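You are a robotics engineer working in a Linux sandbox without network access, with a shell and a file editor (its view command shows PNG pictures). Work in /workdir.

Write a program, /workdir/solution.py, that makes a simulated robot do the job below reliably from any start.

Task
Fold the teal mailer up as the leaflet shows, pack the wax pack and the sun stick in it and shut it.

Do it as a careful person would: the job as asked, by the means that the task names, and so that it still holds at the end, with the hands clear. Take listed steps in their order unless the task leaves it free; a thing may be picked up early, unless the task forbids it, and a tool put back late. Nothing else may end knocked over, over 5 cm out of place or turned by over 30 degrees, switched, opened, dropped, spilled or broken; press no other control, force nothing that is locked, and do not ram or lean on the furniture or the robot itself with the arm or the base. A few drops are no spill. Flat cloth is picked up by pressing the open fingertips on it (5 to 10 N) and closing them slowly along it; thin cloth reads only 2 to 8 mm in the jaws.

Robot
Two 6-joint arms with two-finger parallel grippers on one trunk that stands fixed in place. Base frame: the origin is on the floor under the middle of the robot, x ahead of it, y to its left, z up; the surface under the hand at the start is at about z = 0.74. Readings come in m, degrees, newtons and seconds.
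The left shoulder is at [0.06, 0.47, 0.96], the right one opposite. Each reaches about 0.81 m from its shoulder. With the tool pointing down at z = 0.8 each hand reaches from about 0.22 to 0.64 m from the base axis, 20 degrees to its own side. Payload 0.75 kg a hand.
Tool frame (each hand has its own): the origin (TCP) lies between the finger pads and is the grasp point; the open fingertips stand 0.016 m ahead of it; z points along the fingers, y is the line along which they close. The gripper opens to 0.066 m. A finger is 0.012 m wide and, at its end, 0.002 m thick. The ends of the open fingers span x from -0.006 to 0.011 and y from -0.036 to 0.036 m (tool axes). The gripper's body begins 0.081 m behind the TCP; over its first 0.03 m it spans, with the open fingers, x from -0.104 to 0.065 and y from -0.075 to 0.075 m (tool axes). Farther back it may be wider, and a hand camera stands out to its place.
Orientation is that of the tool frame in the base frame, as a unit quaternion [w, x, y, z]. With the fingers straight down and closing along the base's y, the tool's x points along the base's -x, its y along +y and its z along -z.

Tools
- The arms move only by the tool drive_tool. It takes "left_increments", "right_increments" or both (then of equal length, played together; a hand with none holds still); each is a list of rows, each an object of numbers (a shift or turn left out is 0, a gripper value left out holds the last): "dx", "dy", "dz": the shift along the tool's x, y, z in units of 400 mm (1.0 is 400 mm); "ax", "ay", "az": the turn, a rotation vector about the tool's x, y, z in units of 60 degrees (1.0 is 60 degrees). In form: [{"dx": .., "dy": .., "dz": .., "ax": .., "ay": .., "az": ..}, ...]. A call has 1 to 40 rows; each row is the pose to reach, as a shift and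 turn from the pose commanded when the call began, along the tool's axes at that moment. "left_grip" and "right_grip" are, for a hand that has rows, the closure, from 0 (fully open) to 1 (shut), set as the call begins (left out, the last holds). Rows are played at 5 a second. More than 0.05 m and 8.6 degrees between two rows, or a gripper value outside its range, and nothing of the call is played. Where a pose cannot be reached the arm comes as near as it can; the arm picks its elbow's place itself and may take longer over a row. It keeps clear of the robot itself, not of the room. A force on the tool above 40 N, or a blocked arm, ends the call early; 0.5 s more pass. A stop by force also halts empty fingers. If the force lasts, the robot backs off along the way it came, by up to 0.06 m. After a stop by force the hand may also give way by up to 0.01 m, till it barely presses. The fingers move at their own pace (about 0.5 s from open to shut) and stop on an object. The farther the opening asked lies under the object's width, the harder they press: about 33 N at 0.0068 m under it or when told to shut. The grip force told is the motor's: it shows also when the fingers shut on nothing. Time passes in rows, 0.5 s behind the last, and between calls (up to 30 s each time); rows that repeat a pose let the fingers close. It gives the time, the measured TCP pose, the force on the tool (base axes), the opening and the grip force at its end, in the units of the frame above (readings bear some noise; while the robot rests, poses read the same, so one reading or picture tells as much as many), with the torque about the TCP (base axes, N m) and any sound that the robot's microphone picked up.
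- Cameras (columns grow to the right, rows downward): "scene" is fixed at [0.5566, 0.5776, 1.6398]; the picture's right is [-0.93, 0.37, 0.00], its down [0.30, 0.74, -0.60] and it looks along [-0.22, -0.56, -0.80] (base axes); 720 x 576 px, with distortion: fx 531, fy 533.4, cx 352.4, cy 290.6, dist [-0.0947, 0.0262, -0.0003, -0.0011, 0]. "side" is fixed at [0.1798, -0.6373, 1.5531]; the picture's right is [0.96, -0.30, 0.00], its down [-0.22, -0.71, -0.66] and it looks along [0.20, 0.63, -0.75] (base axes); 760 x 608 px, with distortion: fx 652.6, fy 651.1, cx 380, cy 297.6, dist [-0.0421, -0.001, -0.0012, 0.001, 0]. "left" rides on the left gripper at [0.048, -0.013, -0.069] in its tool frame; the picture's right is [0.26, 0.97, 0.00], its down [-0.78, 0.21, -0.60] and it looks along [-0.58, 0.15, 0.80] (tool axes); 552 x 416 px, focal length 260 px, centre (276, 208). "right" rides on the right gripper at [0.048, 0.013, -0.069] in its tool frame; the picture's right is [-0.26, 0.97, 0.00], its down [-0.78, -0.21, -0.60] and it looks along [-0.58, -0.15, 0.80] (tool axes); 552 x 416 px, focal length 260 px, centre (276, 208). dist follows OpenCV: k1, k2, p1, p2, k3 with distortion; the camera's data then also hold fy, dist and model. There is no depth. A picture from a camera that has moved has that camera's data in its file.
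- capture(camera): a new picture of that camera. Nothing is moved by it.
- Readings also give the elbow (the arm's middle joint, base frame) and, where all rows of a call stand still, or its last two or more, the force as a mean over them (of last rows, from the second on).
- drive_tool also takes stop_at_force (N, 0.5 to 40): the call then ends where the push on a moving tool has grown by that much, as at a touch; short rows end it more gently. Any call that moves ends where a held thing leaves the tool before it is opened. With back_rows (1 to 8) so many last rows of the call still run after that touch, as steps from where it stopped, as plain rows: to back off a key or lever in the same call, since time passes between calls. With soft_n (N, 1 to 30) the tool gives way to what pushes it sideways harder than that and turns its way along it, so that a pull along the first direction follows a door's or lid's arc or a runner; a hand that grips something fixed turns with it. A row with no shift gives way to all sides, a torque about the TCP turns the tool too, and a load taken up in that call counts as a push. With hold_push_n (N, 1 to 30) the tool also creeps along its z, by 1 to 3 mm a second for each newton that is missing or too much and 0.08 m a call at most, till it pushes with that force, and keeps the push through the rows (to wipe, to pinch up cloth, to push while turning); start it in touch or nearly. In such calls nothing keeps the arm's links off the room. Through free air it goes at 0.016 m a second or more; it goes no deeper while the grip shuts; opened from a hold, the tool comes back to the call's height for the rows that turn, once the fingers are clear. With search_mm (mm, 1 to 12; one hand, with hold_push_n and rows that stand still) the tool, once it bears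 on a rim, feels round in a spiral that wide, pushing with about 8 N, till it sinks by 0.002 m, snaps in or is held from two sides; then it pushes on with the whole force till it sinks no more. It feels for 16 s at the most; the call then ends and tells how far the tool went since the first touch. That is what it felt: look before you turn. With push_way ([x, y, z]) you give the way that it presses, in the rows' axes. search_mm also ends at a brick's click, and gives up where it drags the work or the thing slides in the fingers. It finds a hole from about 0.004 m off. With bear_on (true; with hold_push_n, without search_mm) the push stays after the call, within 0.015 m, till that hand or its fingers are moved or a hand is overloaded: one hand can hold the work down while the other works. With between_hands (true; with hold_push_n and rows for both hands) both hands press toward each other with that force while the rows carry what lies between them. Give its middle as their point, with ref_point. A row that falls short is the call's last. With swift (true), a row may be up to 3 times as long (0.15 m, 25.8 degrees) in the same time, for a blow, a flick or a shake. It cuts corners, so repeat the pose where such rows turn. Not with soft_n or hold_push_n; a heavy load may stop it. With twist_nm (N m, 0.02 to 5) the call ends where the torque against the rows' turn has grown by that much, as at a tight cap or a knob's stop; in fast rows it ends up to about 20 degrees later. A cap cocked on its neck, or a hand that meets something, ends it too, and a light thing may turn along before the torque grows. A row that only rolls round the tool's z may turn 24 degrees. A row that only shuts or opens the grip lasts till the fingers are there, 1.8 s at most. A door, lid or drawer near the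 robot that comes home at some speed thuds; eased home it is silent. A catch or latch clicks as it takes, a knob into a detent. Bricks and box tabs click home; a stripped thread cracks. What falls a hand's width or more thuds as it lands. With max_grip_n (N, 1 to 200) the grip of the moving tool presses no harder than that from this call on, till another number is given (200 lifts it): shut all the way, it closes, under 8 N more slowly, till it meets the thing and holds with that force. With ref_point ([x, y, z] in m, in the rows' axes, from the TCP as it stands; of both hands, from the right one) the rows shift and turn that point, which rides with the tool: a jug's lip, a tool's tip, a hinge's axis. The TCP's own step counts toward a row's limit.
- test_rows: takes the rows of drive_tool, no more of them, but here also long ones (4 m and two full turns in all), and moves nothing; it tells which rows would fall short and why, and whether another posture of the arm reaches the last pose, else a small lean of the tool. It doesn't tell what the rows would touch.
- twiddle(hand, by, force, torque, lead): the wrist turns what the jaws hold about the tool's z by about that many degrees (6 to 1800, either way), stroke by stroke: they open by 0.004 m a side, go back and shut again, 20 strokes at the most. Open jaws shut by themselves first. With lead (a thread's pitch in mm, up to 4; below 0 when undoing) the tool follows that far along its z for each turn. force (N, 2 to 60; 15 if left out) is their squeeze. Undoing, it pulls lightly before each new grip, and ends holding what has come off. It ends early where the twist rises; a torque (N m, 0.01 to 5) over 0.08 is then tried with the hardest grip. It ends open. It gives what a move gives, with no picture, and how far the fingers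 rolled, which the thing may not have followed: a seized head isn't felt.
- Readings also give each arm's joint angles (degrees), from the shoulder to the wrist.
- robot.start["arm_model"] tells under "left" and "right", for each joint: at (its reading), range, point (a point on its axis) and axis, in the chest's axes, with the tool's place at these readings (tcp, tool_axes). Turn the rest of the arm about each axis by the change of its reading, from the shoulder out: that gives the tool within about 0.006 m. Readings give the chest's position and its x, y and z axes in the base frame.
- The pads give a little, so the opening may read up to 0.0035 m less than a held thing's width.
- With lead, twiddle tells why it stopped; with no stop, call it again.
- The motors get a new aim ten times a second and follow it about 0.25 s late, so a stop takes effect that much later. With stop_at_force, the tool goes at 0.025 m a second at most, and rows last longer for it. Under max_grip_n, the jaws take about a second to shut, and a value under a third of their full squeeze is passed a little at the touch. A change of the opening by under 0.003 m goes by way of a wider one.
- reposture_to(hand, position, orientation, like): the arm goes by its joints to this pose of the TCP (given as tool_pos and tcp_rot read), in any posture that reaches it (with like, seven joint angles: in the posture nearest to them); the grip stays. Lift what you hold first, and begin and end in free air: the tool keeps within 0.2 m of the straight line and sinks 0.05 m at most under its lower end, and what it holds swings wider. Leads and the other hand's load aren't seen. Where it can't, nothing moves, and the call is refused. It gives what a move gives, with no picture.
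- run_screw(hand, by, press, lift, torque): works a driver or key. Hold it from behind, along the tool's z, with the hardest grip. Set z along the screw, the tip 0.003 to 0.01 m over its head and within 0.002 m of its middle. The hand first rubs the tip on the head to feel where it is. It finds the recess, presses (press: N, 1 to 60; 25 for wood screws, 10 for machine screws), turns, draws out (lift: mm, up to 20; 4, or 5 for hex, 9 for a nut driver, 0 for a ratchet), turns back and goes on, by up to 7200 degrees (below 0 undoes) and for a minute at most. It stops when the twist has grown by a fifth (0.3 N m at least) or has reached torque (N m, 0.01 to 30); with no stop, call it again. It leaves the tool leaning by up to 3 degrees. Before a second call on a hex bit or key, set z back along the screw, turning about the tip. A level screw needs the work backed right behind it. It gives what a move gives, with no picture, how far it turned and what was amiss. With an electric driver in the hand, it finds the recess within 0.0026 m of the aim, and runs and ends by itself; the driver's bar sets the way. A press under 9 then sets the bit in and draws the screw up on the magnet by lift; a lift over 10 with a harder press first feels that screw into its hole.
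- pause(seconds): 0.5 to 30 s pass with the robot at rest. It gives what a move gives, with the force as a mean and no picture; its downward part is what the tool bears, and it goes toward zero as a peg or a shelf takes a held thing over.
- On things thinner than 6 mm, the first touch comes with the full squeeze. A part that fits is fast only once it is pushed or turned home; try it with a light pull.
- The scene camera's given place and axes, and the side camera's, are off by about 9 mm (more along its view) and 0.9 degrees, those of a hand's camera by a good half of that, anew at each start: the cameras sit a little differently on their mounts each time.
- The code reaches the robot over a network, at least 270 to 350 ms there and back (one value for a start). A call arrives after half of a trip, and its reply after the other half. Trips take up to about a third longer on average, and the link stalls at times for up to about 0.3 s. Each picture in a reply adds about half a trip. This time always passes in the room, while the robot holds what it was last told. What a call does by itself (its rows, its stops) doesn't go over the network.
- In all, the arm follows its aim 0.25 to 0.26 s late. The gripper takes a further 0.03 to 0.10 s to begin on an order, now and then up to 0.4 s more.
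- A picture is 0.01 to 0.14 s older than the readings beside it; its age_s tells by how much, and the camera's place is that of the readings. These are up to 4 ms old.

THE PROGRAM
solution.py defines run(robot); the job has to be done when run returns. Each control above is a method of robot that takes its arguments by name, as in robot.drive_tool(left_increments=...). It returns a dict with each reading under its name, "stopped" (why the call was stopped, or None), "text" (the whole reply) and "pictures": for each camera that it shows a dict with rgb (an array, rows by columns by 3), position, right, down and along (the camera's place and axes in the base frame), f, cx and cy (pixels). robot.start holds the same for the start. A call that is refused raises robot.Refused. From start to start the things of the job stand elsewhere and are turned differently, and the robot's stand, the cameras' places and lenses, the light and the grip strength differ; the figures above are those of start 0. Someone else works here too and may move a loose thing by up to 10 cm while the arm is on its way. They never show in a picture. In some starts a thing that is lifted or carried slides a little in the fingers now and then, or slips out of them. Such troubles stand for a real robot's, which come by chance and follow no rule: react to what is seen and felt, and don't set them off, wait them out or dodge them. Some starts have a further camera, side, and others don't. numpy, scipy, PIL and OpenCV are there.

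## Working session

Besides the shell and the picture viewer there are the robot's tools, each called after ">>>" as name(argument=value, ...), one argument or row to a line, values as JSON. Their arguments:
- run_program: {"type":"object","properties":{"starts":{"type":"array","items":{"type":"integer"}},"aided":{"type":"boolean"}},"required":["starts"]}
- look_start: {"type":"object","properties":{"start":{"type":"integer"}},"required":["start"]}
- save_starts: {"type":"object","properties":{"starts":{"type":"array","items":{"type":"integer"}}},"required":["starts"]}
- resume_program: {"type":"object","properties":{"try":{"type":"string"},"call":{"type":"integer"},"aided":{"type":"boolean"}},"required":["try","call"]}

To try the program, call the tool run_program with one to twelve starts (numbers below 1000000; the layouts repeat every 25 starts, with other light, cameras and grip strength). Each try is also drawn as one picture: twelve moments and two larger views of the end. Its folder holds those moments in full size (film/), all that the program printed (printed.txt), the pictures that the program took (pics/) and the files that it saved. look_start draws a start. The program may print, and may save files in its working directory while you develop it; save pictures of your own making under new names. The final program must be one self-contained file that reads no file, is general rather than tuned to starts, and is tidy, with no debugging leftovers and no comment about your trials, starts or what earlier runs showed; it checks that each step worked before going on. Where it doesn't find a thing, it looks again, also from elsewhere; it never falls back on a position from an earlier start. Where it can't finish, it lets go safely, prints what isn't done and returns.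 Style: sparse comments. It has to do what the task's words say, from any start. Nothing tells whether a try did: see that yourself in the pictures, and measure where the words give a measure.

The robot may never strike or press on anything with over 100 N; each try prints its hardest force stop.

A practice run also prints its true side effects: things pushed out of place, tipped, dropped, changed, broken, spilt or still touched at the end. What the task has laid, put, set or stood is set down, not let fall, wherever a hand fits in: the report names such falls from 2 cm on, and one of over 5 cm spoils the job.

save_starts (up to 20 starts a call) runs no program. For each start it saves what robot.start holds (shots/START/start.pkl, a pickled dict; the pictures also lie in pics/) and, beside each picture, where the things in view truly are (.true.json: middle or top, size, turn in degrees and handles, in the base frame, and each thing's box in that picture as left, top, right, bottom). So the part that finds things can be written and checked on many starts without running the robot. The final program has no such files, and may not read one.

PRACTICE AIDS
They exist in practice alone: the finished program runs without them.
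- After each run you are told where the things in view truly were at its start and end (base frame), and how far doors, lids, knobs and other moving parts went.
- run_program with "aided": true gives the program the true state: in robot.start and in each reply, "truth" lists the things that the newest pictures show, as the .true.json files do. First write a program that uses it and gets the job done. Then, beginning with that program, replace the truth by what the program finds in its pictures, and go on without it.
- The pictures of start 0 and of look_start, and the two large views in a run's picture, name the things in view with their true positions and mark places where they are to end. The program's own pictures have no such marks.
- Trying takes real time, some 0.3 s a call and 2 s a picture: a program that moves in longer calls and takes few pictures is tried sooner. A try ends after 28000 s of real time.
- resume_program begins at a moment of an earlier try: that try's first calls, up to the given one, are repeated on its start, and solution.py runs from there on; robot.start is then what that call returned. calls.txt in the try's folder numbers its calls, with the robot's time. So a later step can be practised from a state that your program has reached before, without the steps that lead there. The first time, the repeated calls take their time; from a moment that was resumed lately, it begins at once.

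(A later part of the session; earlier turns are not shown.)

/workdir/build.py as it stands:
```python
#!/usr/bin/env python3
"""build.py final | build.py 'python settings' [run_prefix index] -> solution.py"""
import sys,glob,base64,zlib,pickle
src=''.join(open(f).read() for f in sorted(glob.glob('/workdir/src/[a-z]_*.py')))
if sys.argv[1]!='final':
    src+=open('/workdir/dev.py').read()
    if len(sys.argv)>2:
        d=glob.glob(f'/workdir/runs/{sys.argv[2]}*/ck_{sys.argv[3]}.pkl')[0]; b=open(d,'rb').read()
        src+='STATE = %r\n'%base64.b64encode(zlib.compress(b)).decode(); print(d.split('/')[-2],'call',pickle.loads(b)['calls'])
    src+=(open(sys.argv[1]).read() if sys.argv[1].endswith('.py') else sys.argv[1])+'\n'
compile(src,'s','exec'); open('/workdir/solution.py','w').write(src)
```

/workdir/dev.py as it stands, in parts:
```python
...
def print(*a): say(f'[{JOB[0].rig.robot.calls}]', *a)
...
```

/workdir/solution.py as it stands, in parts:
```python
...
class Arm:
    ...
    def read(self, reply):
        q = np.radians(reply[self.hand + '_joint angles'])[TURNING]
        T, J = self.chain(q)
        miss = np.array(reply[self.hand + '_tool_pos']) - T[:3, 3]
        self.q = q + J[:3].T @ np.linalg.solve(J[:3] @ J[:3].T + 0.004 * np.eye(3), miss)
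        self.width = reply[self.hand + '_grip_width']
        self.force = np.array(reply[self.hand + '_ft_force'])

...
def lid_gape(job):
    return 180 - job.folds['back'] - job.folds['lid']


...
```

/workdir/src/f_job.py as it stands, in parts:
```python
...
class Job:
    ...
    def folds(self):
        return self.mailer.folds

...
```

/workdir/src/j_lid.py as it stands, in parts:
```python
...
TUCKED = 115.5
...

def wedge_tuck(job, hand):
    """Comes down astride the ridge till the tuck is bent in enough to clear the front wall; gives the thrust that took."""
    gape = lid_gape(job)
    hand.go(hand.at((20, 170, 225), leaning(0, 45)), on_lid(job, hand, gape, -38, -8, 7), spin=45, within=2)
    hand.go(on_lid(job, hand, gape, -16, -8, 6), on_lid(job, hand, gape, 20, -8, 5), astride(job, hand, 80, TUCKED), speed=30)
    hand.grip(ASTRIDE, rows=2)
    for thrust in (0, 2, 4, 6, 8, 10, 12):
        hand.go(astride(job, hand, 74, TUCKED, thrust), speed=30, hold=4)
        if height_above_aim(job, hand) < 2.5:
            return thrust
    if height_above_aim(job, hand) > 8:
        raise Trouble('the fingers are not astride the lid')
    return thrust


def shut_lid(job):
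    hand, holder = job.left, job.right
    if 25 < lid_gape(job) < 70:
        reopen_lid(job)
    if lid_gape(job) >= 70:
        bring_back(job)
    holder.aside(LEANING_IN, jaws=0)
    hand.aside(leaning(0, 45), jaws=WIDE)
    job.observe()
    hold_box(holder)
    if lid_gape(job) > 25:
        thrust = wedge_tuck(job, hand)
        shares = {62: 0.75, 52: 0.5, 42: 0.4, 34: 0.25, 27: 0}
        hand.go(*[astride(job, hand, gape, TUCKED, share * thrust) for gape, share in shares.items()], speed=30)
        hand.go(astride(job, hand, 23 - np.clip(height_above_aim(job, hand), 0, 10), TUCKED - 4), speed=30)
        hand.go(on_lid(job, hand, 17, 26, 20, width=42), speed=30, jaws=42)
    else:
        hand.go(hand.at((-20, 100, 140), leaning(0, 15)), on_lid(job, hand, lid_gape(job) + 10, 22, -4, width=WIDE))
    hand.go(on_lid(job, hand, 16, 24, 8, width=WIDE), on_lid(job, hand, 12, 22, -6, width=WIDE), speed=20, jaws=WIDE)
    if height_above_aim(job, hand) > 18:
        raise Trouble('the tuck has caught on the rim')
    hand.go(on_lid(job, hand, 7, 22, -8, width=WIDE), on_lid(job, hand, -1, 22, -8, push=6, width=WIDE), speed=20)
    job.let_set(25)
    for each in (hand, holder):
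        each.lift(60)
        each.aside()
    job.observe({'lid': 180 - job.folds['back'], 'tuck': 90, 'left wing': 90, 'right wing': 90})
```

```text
truly, at the end (base frame, m): teal mailer middle [0.395, -0.01, 0.741], turned -85.0 degrees; teal mailer left wall top middle [0.389, 0.07, 0.804], turned to 94.6 degrees (shut 90.0, open 0.0); teal mailer right wall top middle [0.401, -0.09, 0.804], turned to 94.9 degrees (shut 90.0, open 0.0); teal mailer left outer wall middle [0.388, 0.073, 0.773], turned to 89.6 degrees (shut 90.0, open 0.0); teal mailer left front ear middle [0.359, 0.067, 0.773], turned to 89.4 degrees (shut 90.0, open 0.0); teal mailer left inner wall middle [0.389, 0.066, 0.773], turned to 84.7 degrees (shut 90.0, open 0.0); teal mailer right front ear middle [0.372, -0.093, 0.773], turned to 89.4 degrees (shut 90.0, open 0.0); teal mailer left lid wing middle [0.391, 0.06, 0.779], turned to 93.0 degrees (shut 90.0, open 0.0); teal mailer right outer wall middle [0.402, -0.094, 0.773], turned to 89.6 degrees (shut 90.0, open 0.0); teal mailer right inner wall middle [0.401, -0.087, 0.773], turned to 84.5 degrees (shut 90.0, open 0.0); teal mailer lid middle [0.395, -0.01, 0.802], turned to 91.5 degrees (shut 90.0, open 0.0); teal mailer back wall middle [0.443, -0.006, 0.773], turned to 91.2 degrees (shut 90.0, open 0.0); teal mailer front wall middle [0.344, -0.014, 0.773], turned to 85.6 degrees (shut 90.0, open 0.0); teal mailer tuck flap middle [0.349, -0.014, 0.772], turned to 88.0 degrees (shut 90.0, open 0.0); leaflet middle [0.719, 0.0, 0.873], turned -90.0 degrees
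truly, parts that move: teal mailer front wall turns from 90 (shut) to 0 (open) degrees: 0 at the start, 0 to 144.6 on the way, 85.6 at the end; teal mailer right front ear turns from 90 (shut) to 0 (open) degrees: -0 at the start, -18.1 to 161.9 on the way, 89.4 at the end; teal mailer left front ear turns from 90 (shut) to 0 (open) degrees: -0 at the start, -18.3 to 164.4 on the way, 89.4 at the end; teal mailer lid turns from 90 (shut) to 0 (open) degrees: -0 at the start, -5.4 to 91.6 on the way, 91.5 at the end; teal mailer left lid wing turns from 90 (shut) to 0 (open) degrees: 0 at the start, 0 to 172 on the way, 93 at the end; teal mailer tuck flap turns from 90 (shut) to 0 (open) degrees: -0 at the start, -0.3 to 117.9 on the way, 88 at the end; teal mailer right outer wall turns from 90 (shut) to 0 (open) degrees: -0 at the start, -0.2 to 90.7 on the way, 89.6 at the end; teal mailer back wall turns from 90 (shut) to 0 (open) degrees: -0 at the start, -0.1 to 91.2 on the way, 91.2 at the end
The mailer is folded, packed and shut.

start 606: the program ran to its end; ended at 1492 s after 653 calls; force stops 0; side effects: none; picture: runs/101_start606/film.png
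truly, at the start (base frame, m): teal mailer middle [0.37, 0.003, 0.741], turned -113.0 degrees; wax pack middle [0.418, 0.376, 0.75], turned -17.0 degrees; teal mailer inside top [0.373, 0.001, 0.743], turned -113.0 degrees; sun stick middle [0.482, -0.311, 0.749], turned -20.0 degrees; teal mailer right wall top middle [0.312, -0.135, 0.741], turned to -0.0 degrees (shut 90.0, open 0.0); teal mailer right outer wall middle [0.325, -0.103, 0.741], turned to -0.0 degrees (shut 90.0, open 0.0); teal mailer right inner wall middle [0.298, -0.167, 0.741], turned to -0.0 degrees (shut 90.0, open 0.0); teal mailer right back ear middle [0.403, -0.121, 0.741], turned to 0.0 degrees (shut 90.0, open 0.0); teal mailer right front ear middle [0.258, -0.06, 0.741], turned to -0.0 degrees (shut 90.0, open 0.0); teal mailer right lid wing middle [0.479, -0.147, 0.741], turned to 0.0 degrees (shut 90.0, open 0.0); teal mailer back wall middle [0.444, -0.029, 0.741], turned to -0.0 degrees (shut 90.0, open 0.0); teal mailer front wall middle [0.296, 0.034, 0.741], turned to 0.0 degrees (shut 90.0, open 0.0); teal mailer left front ear middle [0.336, 0.127, 0.741], turned to -0.0 degrees (shut 90.0, open 0.0); teal mailer lid middle [0.517, -0.059, 0.741], turned to -0.0 degrees (shut 90.0, open 0.0); teal mailer left outer wall middle [0.414, 0.109, 0.741], turned to -0.0 degrees (shut 90.0, open 0.0); teal mailer left wall top middle [0.428, 0.141, 0.741], turned to -0.0 degrees (shut 90.0, open 0.0)
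truly, at the end (base frame, m): teal mailer middle [0.402, -0.006, 0.741], turned -92.0 degrees; teal mailer left wall top middle [0.405, 0.075, 0.804], turned to 90.9 degrees (shut 90.0, open 0.0); teal mailer right wall top middle [0.399, -0.086, 0.805], turned to 87.0 degrees (shut 90.0, open 0.0); teal mailer left outer wall middle [0.405, 0.078, 0.773], turned to 89.6 degrees (shut 90.0, open 0.0); teal mailer left inner wall middle [0.405, 0.071, 0.774], turned to 88.5 degrees (shut 90.0, open 0.0); teal mailer left lid wing middle [0.406, 0.065, 0.779], turned to 93.0 degrees (shut 90.0, open 0.0); teal mailer right outer wall middle [0.398, -0.089, 0.773], turned to 89.6 degrees (shut 90.0, open 0.0); teal mailer right inner wall middle [0.399, -0.082, 0.774], turned to 92.4 degrees (shut 90.0, open 0.0); teal mailer right lid wing middle [0.401, -0.078, 0.779], turned to 89.1 degrees (shut 90.0, open 0.0); teal mailer lid middle [0.402, -0.006, 0.802], turned to 91.5 degrees (shut 90.0, open 0.0); teal mailer tuck flap middle [0.355, -0.004, 0.772], turned to 88.1 degrees (shut 90.0, open 0.0); teal mailer front wall middle [0.351, -0.003, 0.773], turned to 86.9 degrees (shut 90.0, open 0.0); teal mailer back wall middle [0.45, -0.008, 0.773], turned to 91.2 degrees (shut 90.0, open 0.0)
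truly, parts that move: teal mailer right wall top turns from 90 (shut) to 0 (open) degrees: -0 at the start, -0 to 99.2 on the way, 87 at the end; teal mailer right outer wall turns from 90 (shut) to 0 (open) degrees: -0 at the start, -0.2 to 90.6 on the way, 89.6 at the end; teal mailer right inner wall turns from 90 (shut) to 0 (open) degrees: -0 at the start, -0 to 108.9 on the way, 92.4 at the end; teal mailer right back ear turns from 90 (shut) to 0 (open) degrees: 0 at the start, -35 to 172 on the way, 89.4 at the end; teal mailer right front ear turns from 90 (shut) to 0 (open) degrees: -0 at the start, -12.4 to 161 on the way, 89.4 at the end; teal mailer right lid wing turns from 90 (shut) to 0 (open) degrees: 0 at the start, -0.2 to 172 on the way, 89.1 at the end; teal mailer back wall turns from 90 (shut) to 0 (open) degrees: -0 at the start, -0.1 to 91.2 on the way, 91.2 at the end; teal mailer front wall turns from 90 (shut) to 0 (open) degrees: 0 at the start, 0 to 142.5 on the way, 86.9 at the end
The mailer is folded, packed and shut.

start 607: the program ran to its end; ended at 2517 s after 1034 calls; force stops 0; side effects: none; picture: runs/101_start607/film.png
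truly, at the start (base frame, m): teal mailer middle [0.373, -0.065, 0.741], turned -49.0 degrees; wax pack middle [0.264, 0.235, 0.75], turned 61.0 degrees; teal mailer inside top [0.376, -0.063, 0.743], turned -49.0 degrees; sun stick middle [0.417, -0.315, 0.749], turned -53.0 degrees; teal mailer right front ear middle [0.381, -0.194, 0.741], turned to -0.0 degrees (shut 90.0, open 0.0); teal mailer right inner wall middle [0.495, -0.203, 0.741], turned to -0.0 degrees (shut 90.0, open 0.0); teal mailer right wall top middle [0.472, -0.178, 0.741], turned to -0.0 degrees (shut 90.0, open 0.0); teal mailer right outer wall middle [0.449, -0.152, 0.741], turned to -0.0 degrees (shut 90.0, open 0.0); teal mailer front wall middle [0.313, -0.119, 0.741], turned to 0.0 degrees (shut 90.0, open 0.0); teal mailer left wall top middle [0.274, 0.047, 0.741], turned to -0.0 degrees (shut 90.0, open 0.0); teal mailer left outer wall middle [0.297, 0.021, 0.741], turned to -0.0 degrees (shut 90.0, open 0.0); teal mailer left inner wall middle [0.251, 0.072, 0.741], turned to -0.0 degrees (shut 90.0, open 0.0); teal mailer right back ear middle [0.499, -0.089, 0.741], turned to 0.0 degrees (shut 90.0, open 0.0); teal mailer left back ear middle [0.365, 0.063, 0.741], turned to 0.0 degrees (shut 90.0, open 0.0); teal mailer left front ear middle [0.247, -0.042, 0.741], turned to -0.0 degrees (shut 90.0, open 0.0); teal mailer left lid wing middle [0.429, 0.111, 0.741], turned to 0.0 degrees (shut 90.0, open 0.0)
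truly, at the end (base frame, m): teal mailer middle [0.404, -0.007, 0.741], turned -85.0 degrees; wax pack middle [0.407, 0.018, 0.753], turned 2.0 degrees; teal mailer inside top [0.408, -0.007, 0.743], turned -85.0 degrees; sun stick middle [0.415, -0.05, 0.752], turned 17.0 degrees; teal mailer left wall top middle [0.396, 0.073, 0.804], turned to 94.1 degrees (shut 90.0, open 0.0); teal mailer left lid wing middle [0.393, 0.063, 0.812], turned to 93.2 degrees (shut 90.0, open 0.0); teal mailer right wall top middle [0.411, -0.087, 0.804], turned to 93.4 degrees (shut 90.0, open 0.0); teal mailer left outer wall middle [0.396, 0.076, 0.773], turned to 89.6 degrees (shut 90.0, open 0.0); teal mailer right lid wing middle [0.406, -0.078, 0.811], turned to 92.4 degrees (shut 90.0, open 0.0); teal mailer right outer wall middle [0.411, -0.09, 0.773], turned to 89.6 degrees (shut 90.0, open 0.0); teal mailer lid middle [0.412, -0.006, 0.831], turned to 55.1 degrees (shut 90.0, open 0.0); teal mailer tuck flap middle [0.347, -0.012, 0.847], turned to 55.1 degrees (shut 90.0, open 0.0); teal mailer front wall middle [0.355, -0.011, 0.773], turned to 91.2 degrees (shut 90.0, open 0.0); leaflet middle [0.768, -0.113, 0.873], turned -85.0 degrees
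truly, parts that move: teal mailer right front ear turns from 90 (shut) to 0 (open) degrees: -0 at the start, -18.9 to 155.2 on the way, 90 at the end; teal mailer right inner wall turns from 90 (shut) to 0 (open) degrees: -0 at the start, -0 to 108.8 on the way, 85.9 at the end; teal mailer right wall top turns from 90 (shut) to 0 (open) degrees: -0 at the start, -0.4 to 99.7 on the way, 93.4 at the end; teal mailer right outer wall turns from 90 (shut) to 0 (open) degrees: -0 at the start, -0.1 to 90.5 on the way, 89.6 at the end; teal mailer front wall turns from 90 (shut) to 0 (open) degrees: 0 at the start, 0 to 144.9 on the way, 91.2 at the end; teal mailer left wall top turns from 90 (shut) to 0 (open) degrees: -0 at the start, -0 to 99.3 on the way, 94.1 at the end; teal mailer left outer wall turns from 90 (shut) to 0 (open) degrees: -0 at the start, -1.5 to 90.6 on the way, 89.6 at the end; teal mailer left inner wall turns from 90 (shut) to 0 (open) degrees: -0 at the start, -0 to 108.7 on the way, 85.2 at the end
Not done: shutting the lid

start 608: the program ran to its end; ended at 1496 s after 667 calls; force stops 1, the hardest at 40 N; side effects: none; picture: runs/101_start608/film.png
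truly, at the start (base frame, m): teal mailer middle [0.435, -0.075, 0.741], turned 27.0 degrees; wax pack middle [0.614, 0.245, 0.75], turned -149.0 degrees; teal mailer inside top [0.433, -0.072, 0.743], turned 27.0 degrees; sun stick middle [0.434, -0.28, 0.749], turned 159.0 degrees; teal mailer left front ear middle [0.38, -0.192, 0.741], turned to -0.0 degrees (shut 90.0, open 0.0); teal mailer front wall middle [0.471, -0.147, 0.741], turned to 0.0 degrees (shut 90.0, open 0.0); teal mailer left outer wall middle [0.332, -0.127, 0.741], turned to -0.0 degrees (shut 90.0, open 0.0); teal mailer left wall top middle [0.301, -0.143, 0.741], turned to -0.0 degrees (shut 90.0, open 0.0); teal mailer left inner wall middle [0.271, -0.159, 0.741], turned to -0.0 degrees (shut 90.0, open 0.0); teal mailer right front ear middle [0.561, -0.1, 0.741], turned to -0.0 degrees (shut 90.0, open 0.0); teal mailer left back ear middle [0.309, -0.051, 0.741], turned to 0.0 degrees (shut 90.0, open 0.0); teal mailer back wall middle [0.398, -0.003, 0.741], turned to -0.0 degrees (shut 90.0, open 0.0); teal mailer right outer wall middle [0.537, -0.023, 0.741], turned to -0.0 degrees (shut 90.0, open 0.0); teal mailer right wall top middle [0.568, -0.007, 0.741], turned to -0.0 degrees (shut 90.0, open 0.0); teal mailer right back ear middle [0.489, 0.041, 0.741], turned to 0.0 degrees (shut 90.0, open 0.0); teal mailer left lid wing middle [0.278, 0.023, 0.741], turned to 0.0 degrees (shut 90.0, open 0.0)
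truly, at the end (base frame, m): teal mailer middle [0.399, 0.0, 0.741], turned -90.0 degrees; teal mailer left wall top middle [0.4, 0.08, 0.805], turned to 90.0 degrees (shut 90.0, open 0.0); teal mailer right wall top middle [0.399, -0.081, 0.804], turned to 91.8 degrees (shut 90.0, open 0.0); teal mailer left outer wall middle [0.4, 0.083, 0.773], turned to 89.6 degrees (shut 90.0, open 0.0); teal mailer left inner wall middle [0.4, 0.076, 0.774], turned to 89.3 degrees (shut 90.0, open 0.0); teal mailer right outer wall middle [0.399, -0.084, 0.773], turned to 89.6 degrees (shut 90.0, open 0.0); teal mailer right inner wall middle [0.399, -0.077, 0.774], turned to 87.6 degrees (shut 90.0, open 0.0); teal mailer right lid wing middle [0.401, -0.072, 0.779], turned to 90.8 degrees (shut 90.0, open 0.0); teal mailer lid middle [0.4, 0.0, 0.802], turned to 91.5 degrees (shut 90.0, open 0.0); teal mailer tuck flap middle [0.353, 0.0, 0.772], turned to 88.1 degrees (shut 90.0, open 0.0); teal mailer front wall middle [0.349, 0.0, 0.773], turned to 87.0 degrees (shut 90.0, open 0.0); teal mailer back wall middle [0.448, -0.001, 0.773], turned to 91.2 degrees (shut 90.0, open 0.0)
truly, parts that move: teal mailer left front ear turns from 90 (shut) to 0 (open) degrees: -0 at the start, -20 to 159.2 on the way, 89.5 at the end; teal mailer front wall turns from 90 (shut) to 0 (open) degrees: 0 at the start, 0 to 145.1 on the way, 87 at the end; teal mailer left outer wall turns from 90 (shut) to 0 (open) degrees: -0 at the start, -2.5 to 90.6 on the way, 89.6 at the end; teal mailer left wall top turns from 90 (shut) to 0 (open) degrees: -0 at the start, -0.1 to 99.5 on the way, 90 at the end; teal mailer left inner wall turns from 90 (shut) to 0 (open) degrees: -0 at the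 start, -0 to 108.7 on the way, 89.3 at the end; teal mailer right front ear turns from 90 (shut) to 0 (open) degrees: -0 at the start, -19.4 to 92.2 on the way, 89.5 at the end; teal mailer left back ear turns from 90 (shut) to 0 (open) degrees: 0 at the start, -29.5 to 164 on the way, 89.4 at the end; teal mailer back wall turns from 90 (shut) to 0 (open) degrees: -0 at the start, -0.1 to 91.2 on the way, 91.2 at the end
raising the back wall: a move was stopped: stopped in row 9 (left hand): the force on the tool passed its limit at 40 N (the readings are from after the stop); the commanded pose is now the measured one
The mailer is folded, packed and shut.

start 609: the program ran to its end; ended at 1531 s after 685 calls; force stops 0; side effects: none; picture: runs/101_start609/film.png
truly, at the start (base frame, m): teal mailer middle [0.384, 0.02, 0.741], turned -50.0 degrees; wax pack middle [0.471, 0.31, 0.75], turned 126.0 degrees; teal mailer inside top [0.388, 0.023, 0.743], turned -50.0 degrees; sun stick middle [0.416, -0.298, 0.749], turned 167.0 degrees; teal mailer right front ear middle [0.39, -0.108, 0.741], turned to -0.0 degrees (shut 90.0, open 0.0); teal mailer right wall top middle [0.482, -0.094, 0.741], turned to -0.0 degrees (shut 90.0, open 0.0); teal mailer right outer wall middle [0.459, -0.067, 0.741], turned to -0.0 degrees (shut 90.0, open 0.0); teal mailer right inner wall middle [0.504, -0.12, 0.741], turned to -0.0 degrees (shut 90.0, open 0.0); teal mailer front wall middle [0.324, -0.032, 0.741], turned to 0.0 degrees (shut 90.0, open 0.0); teal mailer right back ear middle [0.51, -0.006, 0.741], turned to 0.0 degrees (shut 90.0, open 0.0); teal mailer left wall top middle [0.287, 0.134, 0.741], turned to -0.0 degrees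 (shut 90.0, open 0.0); teal mailer left inner wall middle [0.265, 0.16, 0.741], turned to -0.0 degrees (shut 90.0, open 0.0); teal mailer left outer wall middle [0.31, 0.108, 0.741], turned to -0.0 degrees (shut 90.0, open 0.0); teal mailer left back ear middle [0.379, 0.148, 0.741], turned to 0.0 degrees (shut 90.0, open 0.0); teal mailer back wall middle [0.446, 0.072, 0.741], turned to -0.0 degrees (shut 90.0, open 0.0); teal mailer left front ear middle [0.259, 0.046, 0.741], turned to -0.0 degrees (shut 90.0, open 0.0)
truly, at the end (base frame, m): teal mailer middle [0.404, -0.002, 0.741], turned -89.0 degrees; teal mailer left wall top middle [0.403, 0.078, 0.804], turned to 94.1 degrees (shut 90.0, open 0.0); teal mailer right wall top middle [0.406, -0.082, 0.804], turned to 91.7 degrees (shut 90.0, open 0.0); teal mailer left outer wall middle [0.403, 0.081, 0.773], turned to 89.6 degrees (shut 90.0, open 0.0); teal mailer left inner wall middle [0.403, 0.074, 0.773], turned to 85.3 degrees (shut 90.0, open 0.0); teal mailer left lid wing middle [0.405, 0.068, 0.779], turned to 93.8 degrees (shut 90.0, open 0.0); teal mailer right outer wall middle [0.406, -0.086, 0.773], turned to 89.6 degrees (shut 90.0, open 0.0); teal mailer right front ear middle [0.377, -0.083, 0.772], turned to 89.4 degrees (shut 90.0, open 0.0); teal mailer right inner wall middle [0.406, -0.078, 0.774], turned to 87.7 degrees (shut 90.0, open 0.0); teal mailer right lid wing middle [0.407, -0.073, 0.779], turned to 92.8 degrees (shut 90.0, open 0.0); teal mailer lid middle [0.405, -0.002, 0.802], turned to 91.4 degrees (shut 90.0, open 0.0); teal mailer tuck flap middle [0.358, -0.003, 0.772], turned to 88.1 degrees (shut 90.0, open 0.0); teal mailer front wall middle [0.354, -0.003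, 0.773], turned to 87.4 degrees (shut 90.0, open 0.0); teal mailer back wall middle [0.453, -0.001, 0.773], turned to 91.2 degrees (shut 90.0, open 0.0); leaflet middle [0.79, 0.153, 0.873], turned -101.0 degrees
truly, parts that move: teal mailer right front ear turns from 90 (shut) to 0 (open) degrees: -0 at the start, -14.6 to 158.4 on the way, 89.4 at the end; teal mailer right wall top turns from 90 (shut) to 0 (open) degrees: -0 at the start, -0.1 to 99.1 on the way, 91.7 at the end; teal mailer right outer wall turns from 90 (shut) to 0 (open) degrees: -0 at the start, -0.2 to 90.6 on the way, 89.6 at the end; teal mailer right inner wall turns from 90 (shut) to 0 (open) degrees: -0 at the start, -0 to 109.4 on the way, 87.7 at the end; teal mailer front wall turns from 90 (shut) to 0 (open) degrees: 0 at the start, 0 to 143.5 on the way, 87.4 at the end; teal mailer right back ear turns from 90 (shut) to 0 (open) degrees: 0 at the start, -27.8 to 172 on the way, 89.4 at the end; teal mailer left wall top turns from 90 (shut) to 0 (open) degrees: -0 at the start, -0 to 99.2 on the way, 94.1 at the end; teal mailer left inner wall turns from 90 (shut) to 0 (open) degrees: -0 at the start, -0 to 109.5 on the way, 85.3 at the end
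The mailer is folded, packed and shut.
```

```bash
cd /workdir && timeout 40 python3 tmp/ends.py 101; grep -n "TUCKED\|self.pictures = \[\]" src/*.py; cat smoke.py | head -40
```

```text
src/f_job.py:92:        self.pictures = []
src/j_lid.py:3:TUCKED = 115.5
src/j_lid.py:159:    hand.go(on_lid(job, hand, gape, -16, -8, 6), on_lid(job, hand, gape, 20, -8, 5), astride(job, hand, 80, TUCKED), speed=30)
src/j_lid.py:162:        hand.go(astride(job, hand, 74, TUCKED, thrust), speed=30, hold=4)
src/j_lid.py:183:        hand.go(*[astride(job, hand, gape, TUCKED, share * thrust) for gape, share in shares.items()], speed=30)
src/j_lid.py:184:        hand.go(astride(job, hand, 23 - np.clip(height_above_aim(job, hand), 0, 10), TUCKED - 4), speed=30)
#!/usr/bin/env python3
import os,sys,pickle,json,glob,runpy,numpy as np
st=pickle.load(open('/workdir/shots/6/start.pkl','rb')); os.chdir('/workdir/tmp')
T=json.load(open(glob.glob('/workdir/shots/6/pics/*side.true.json')[0])); T=T if isinstance(T,list) else T['things']
ns=runpy.run_path('/workdir/solution.py'); g=ns['run'].__globals__
class R:
    start=st; Refused=KeyError; n=0
    def capture(s,camera): return {**st,'truth':T}
    def drive_tool(s,**k):
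        s.n+=1; json.dumps(k)
        if s.n>int(sys.argv[1] if len(sys.argv)>1 else 60): print('smoke ok'); os._exit(0)
        return {**st,'stopped':None,'text':''}
    pause=drive_tool
ns['run'](R())
```

View /workdir/tmp/m.png

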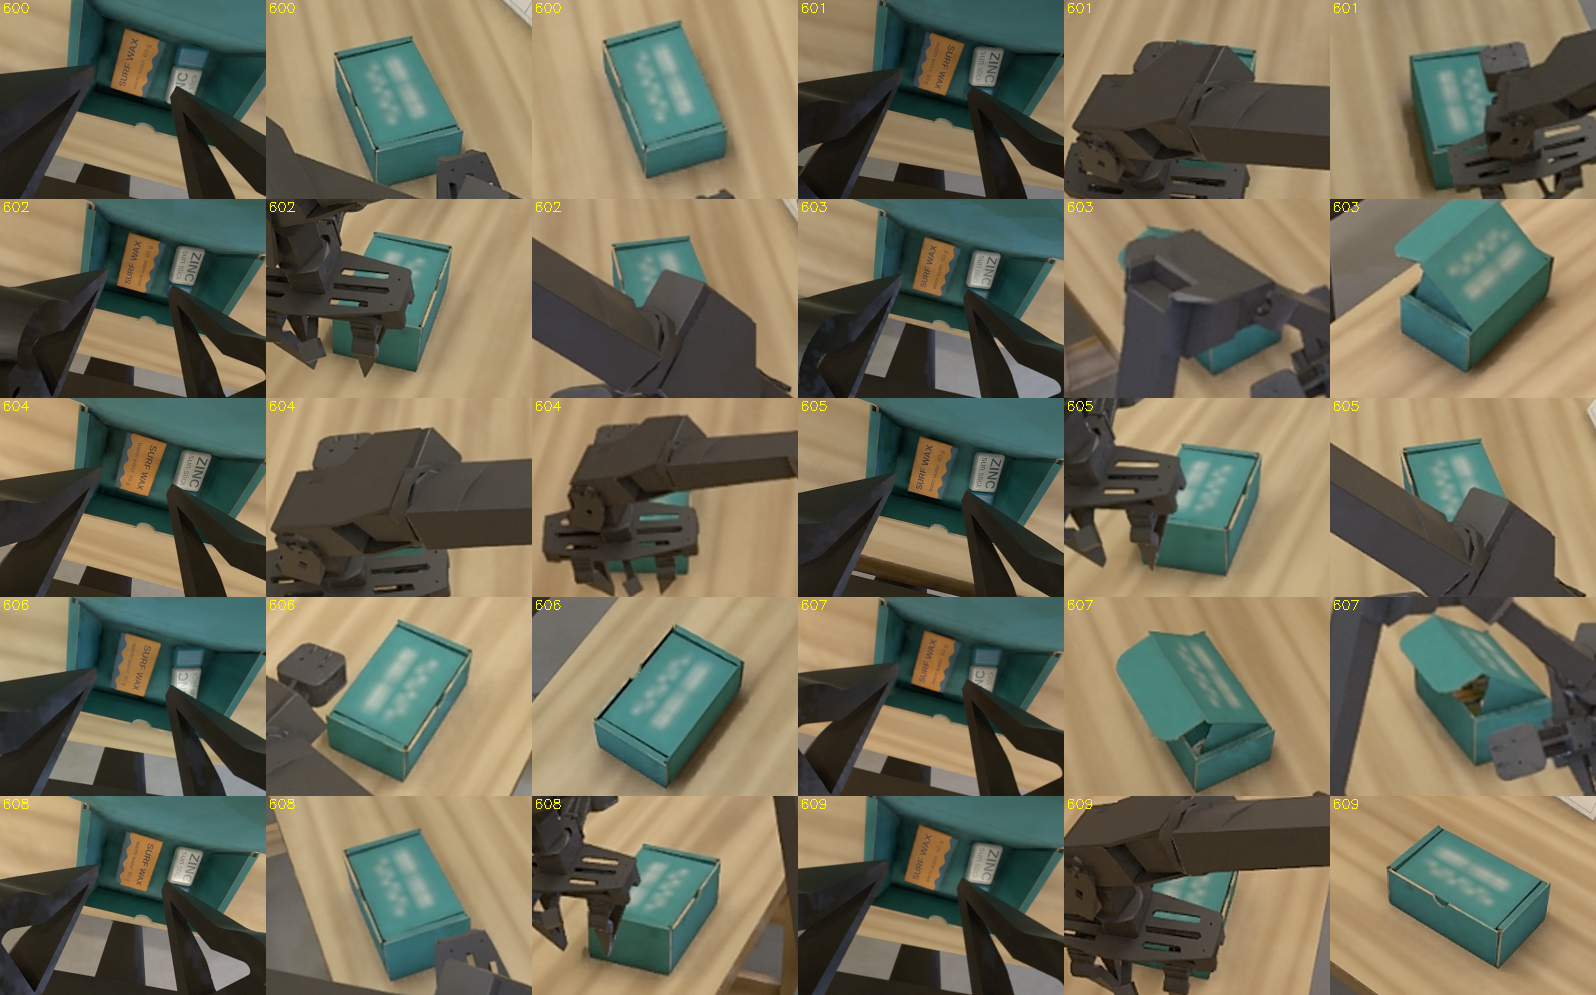

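```bash
cd /workdir && python3 - <<'E'
s=open('src/j_lid.py').read()
s=s.replace("def wedge_tuck(job, hand):","def wedge_tuck(job, hand, fold):").replace("80, TUCKED)","80, fold)").replace("74, TUCKED, thrust","74, fold, thrust")
s=s.replace("        thrust = wedge_tuck(job, hand)\n","        fold = TUCKED + 5 * min(job.missed_tucks, 3)\n        thrust = wedge_tuck(job, hand, fold)\n")
s=s.replace("gape, TUCKED, share","gape, fold, share").replace("TUCKED - 4","fold - 4")
s=s.replace("""'tuck': 90, 'left wing': 90, 'right wing': 90})
""","""'tuck': 90, 'left wing': 90, 'right wing': 90})
    job.missed_tucks += int(lid_gape(job) > 25)
""")
open('src/j_lid.py','w').write(s)
s=open('src/f_job.py').read()
s=s.replace("        self.pictures = []\n","        self.pictures = []\n        self.missed_tucks = 0\n",1)
open('src/f_job.py','w').write(s)
E
./build.py final && diff old/final_e.py solution.py; cat > tmp/lidmock.py <<'E'
import pickle,runpy,json,numpy as np
st=pickle.load(open('/workdir/shots/6/start.pkl','rb'))
def rows(path,misses):
    g=runpy.run_path(path)['run'].__globals__; log=[]
    class R:
        start=st; Refused=KeyError
        def drive_tool(s,**k): json.dumps(k); return {**st,'stopped':None,'text':''}
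        pause=drive_tool
    job=g['Job'](R())
    if misses: job.missed_tucks=misses
    job.folds.update({'back':88,'front':89,'lid':1,'tuck':66})
    job.observe=lambda *a:None; g['hold_box']=g['bring_back']=lambda *a:None; g['height_above_aim']=lambda *a:1.0
    job.rig.settle=lambda *a,**k:None; job.rig.drive=lambda p,**k:log.append(np.concatenate([np.ravel(v) for v in p.values()]))
    g['shut_lid'](job); return np.concatenate(log),getattr(job,'missed_tucks',None)
a,_=rows('/workdir/old/final_e.py',0); b,n=rows('/workdir/solution.py',0)
print('first attempt identical:',a.shape==b.shape and np.allclose(a,b),'count',n)
for m in (1,2,3,6): print(m,rows('/workdir/solution.py',m)[1],'ok')
E
timeout 50 python3 tmp/lidmock.py; timeout 40 python3 -u smoke.py 3 2>&1 | tail -1
```

```text
968a969
>         self.missed_tucks = 0
1830c1831
< def wedge_tuck(job, hand):
---
> def wedge_tuck(job, hand, fold):
1834c1835
<     hand.go(on_lid(job, hand, gape, -16, -8, 6), on_lid(job, hand, gape, 20, -8, 5), astride(job, hand, 80, TUCKED), speed=30)
---
>     hand.go(on_lid(job, hand, gape, -16, -8, 6), on_lid(job, hand, gape, 20, -8, 5), astride(job, hand, 80, fold), speed=30)
1837c1838
<         hand.go(astride(job, hand, 74, TUCKED, thrust), speed=30, hold=4)
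---
>         hand.go(astride(job, hand, 74, fold, thrust), speed=30, hold=4)
1856c1857,1858
<         thrust = wedge_tuck(job, hand)
---
>         fold = TUCKED + 5 * min(job.missed_tucks, 3)
>         thrust = wedge_tuck(job, hand, fold)
1858,1859c1860,1861
<         hand.go(*[astride(job, hand, gape, TUCKED, share * thrust) for gape, share in shares.items()], speed=30)
<         hand.go(astride(job, hand, 23 - np.clip(height_above_aim(job, hand), 0, 10), TUCKED - 4), speed=30)
---
>         hand.go(*[astride(job, hand, gape, fold, share * thrust) for gape, share in shares.items()], speed=30)
>         hand.go(astride(job, hand, 23 - np.clip(height_above_aim(job, hand), 0, 10), fold - 4), speed=30)
1871a1874
>     job.missed_tucks += int(lid_gape(job) > 25)
first attempt identical: True count 1
1 2 ok
2 3 ok
3 4 ok
6 7 ok
smoke ok
```

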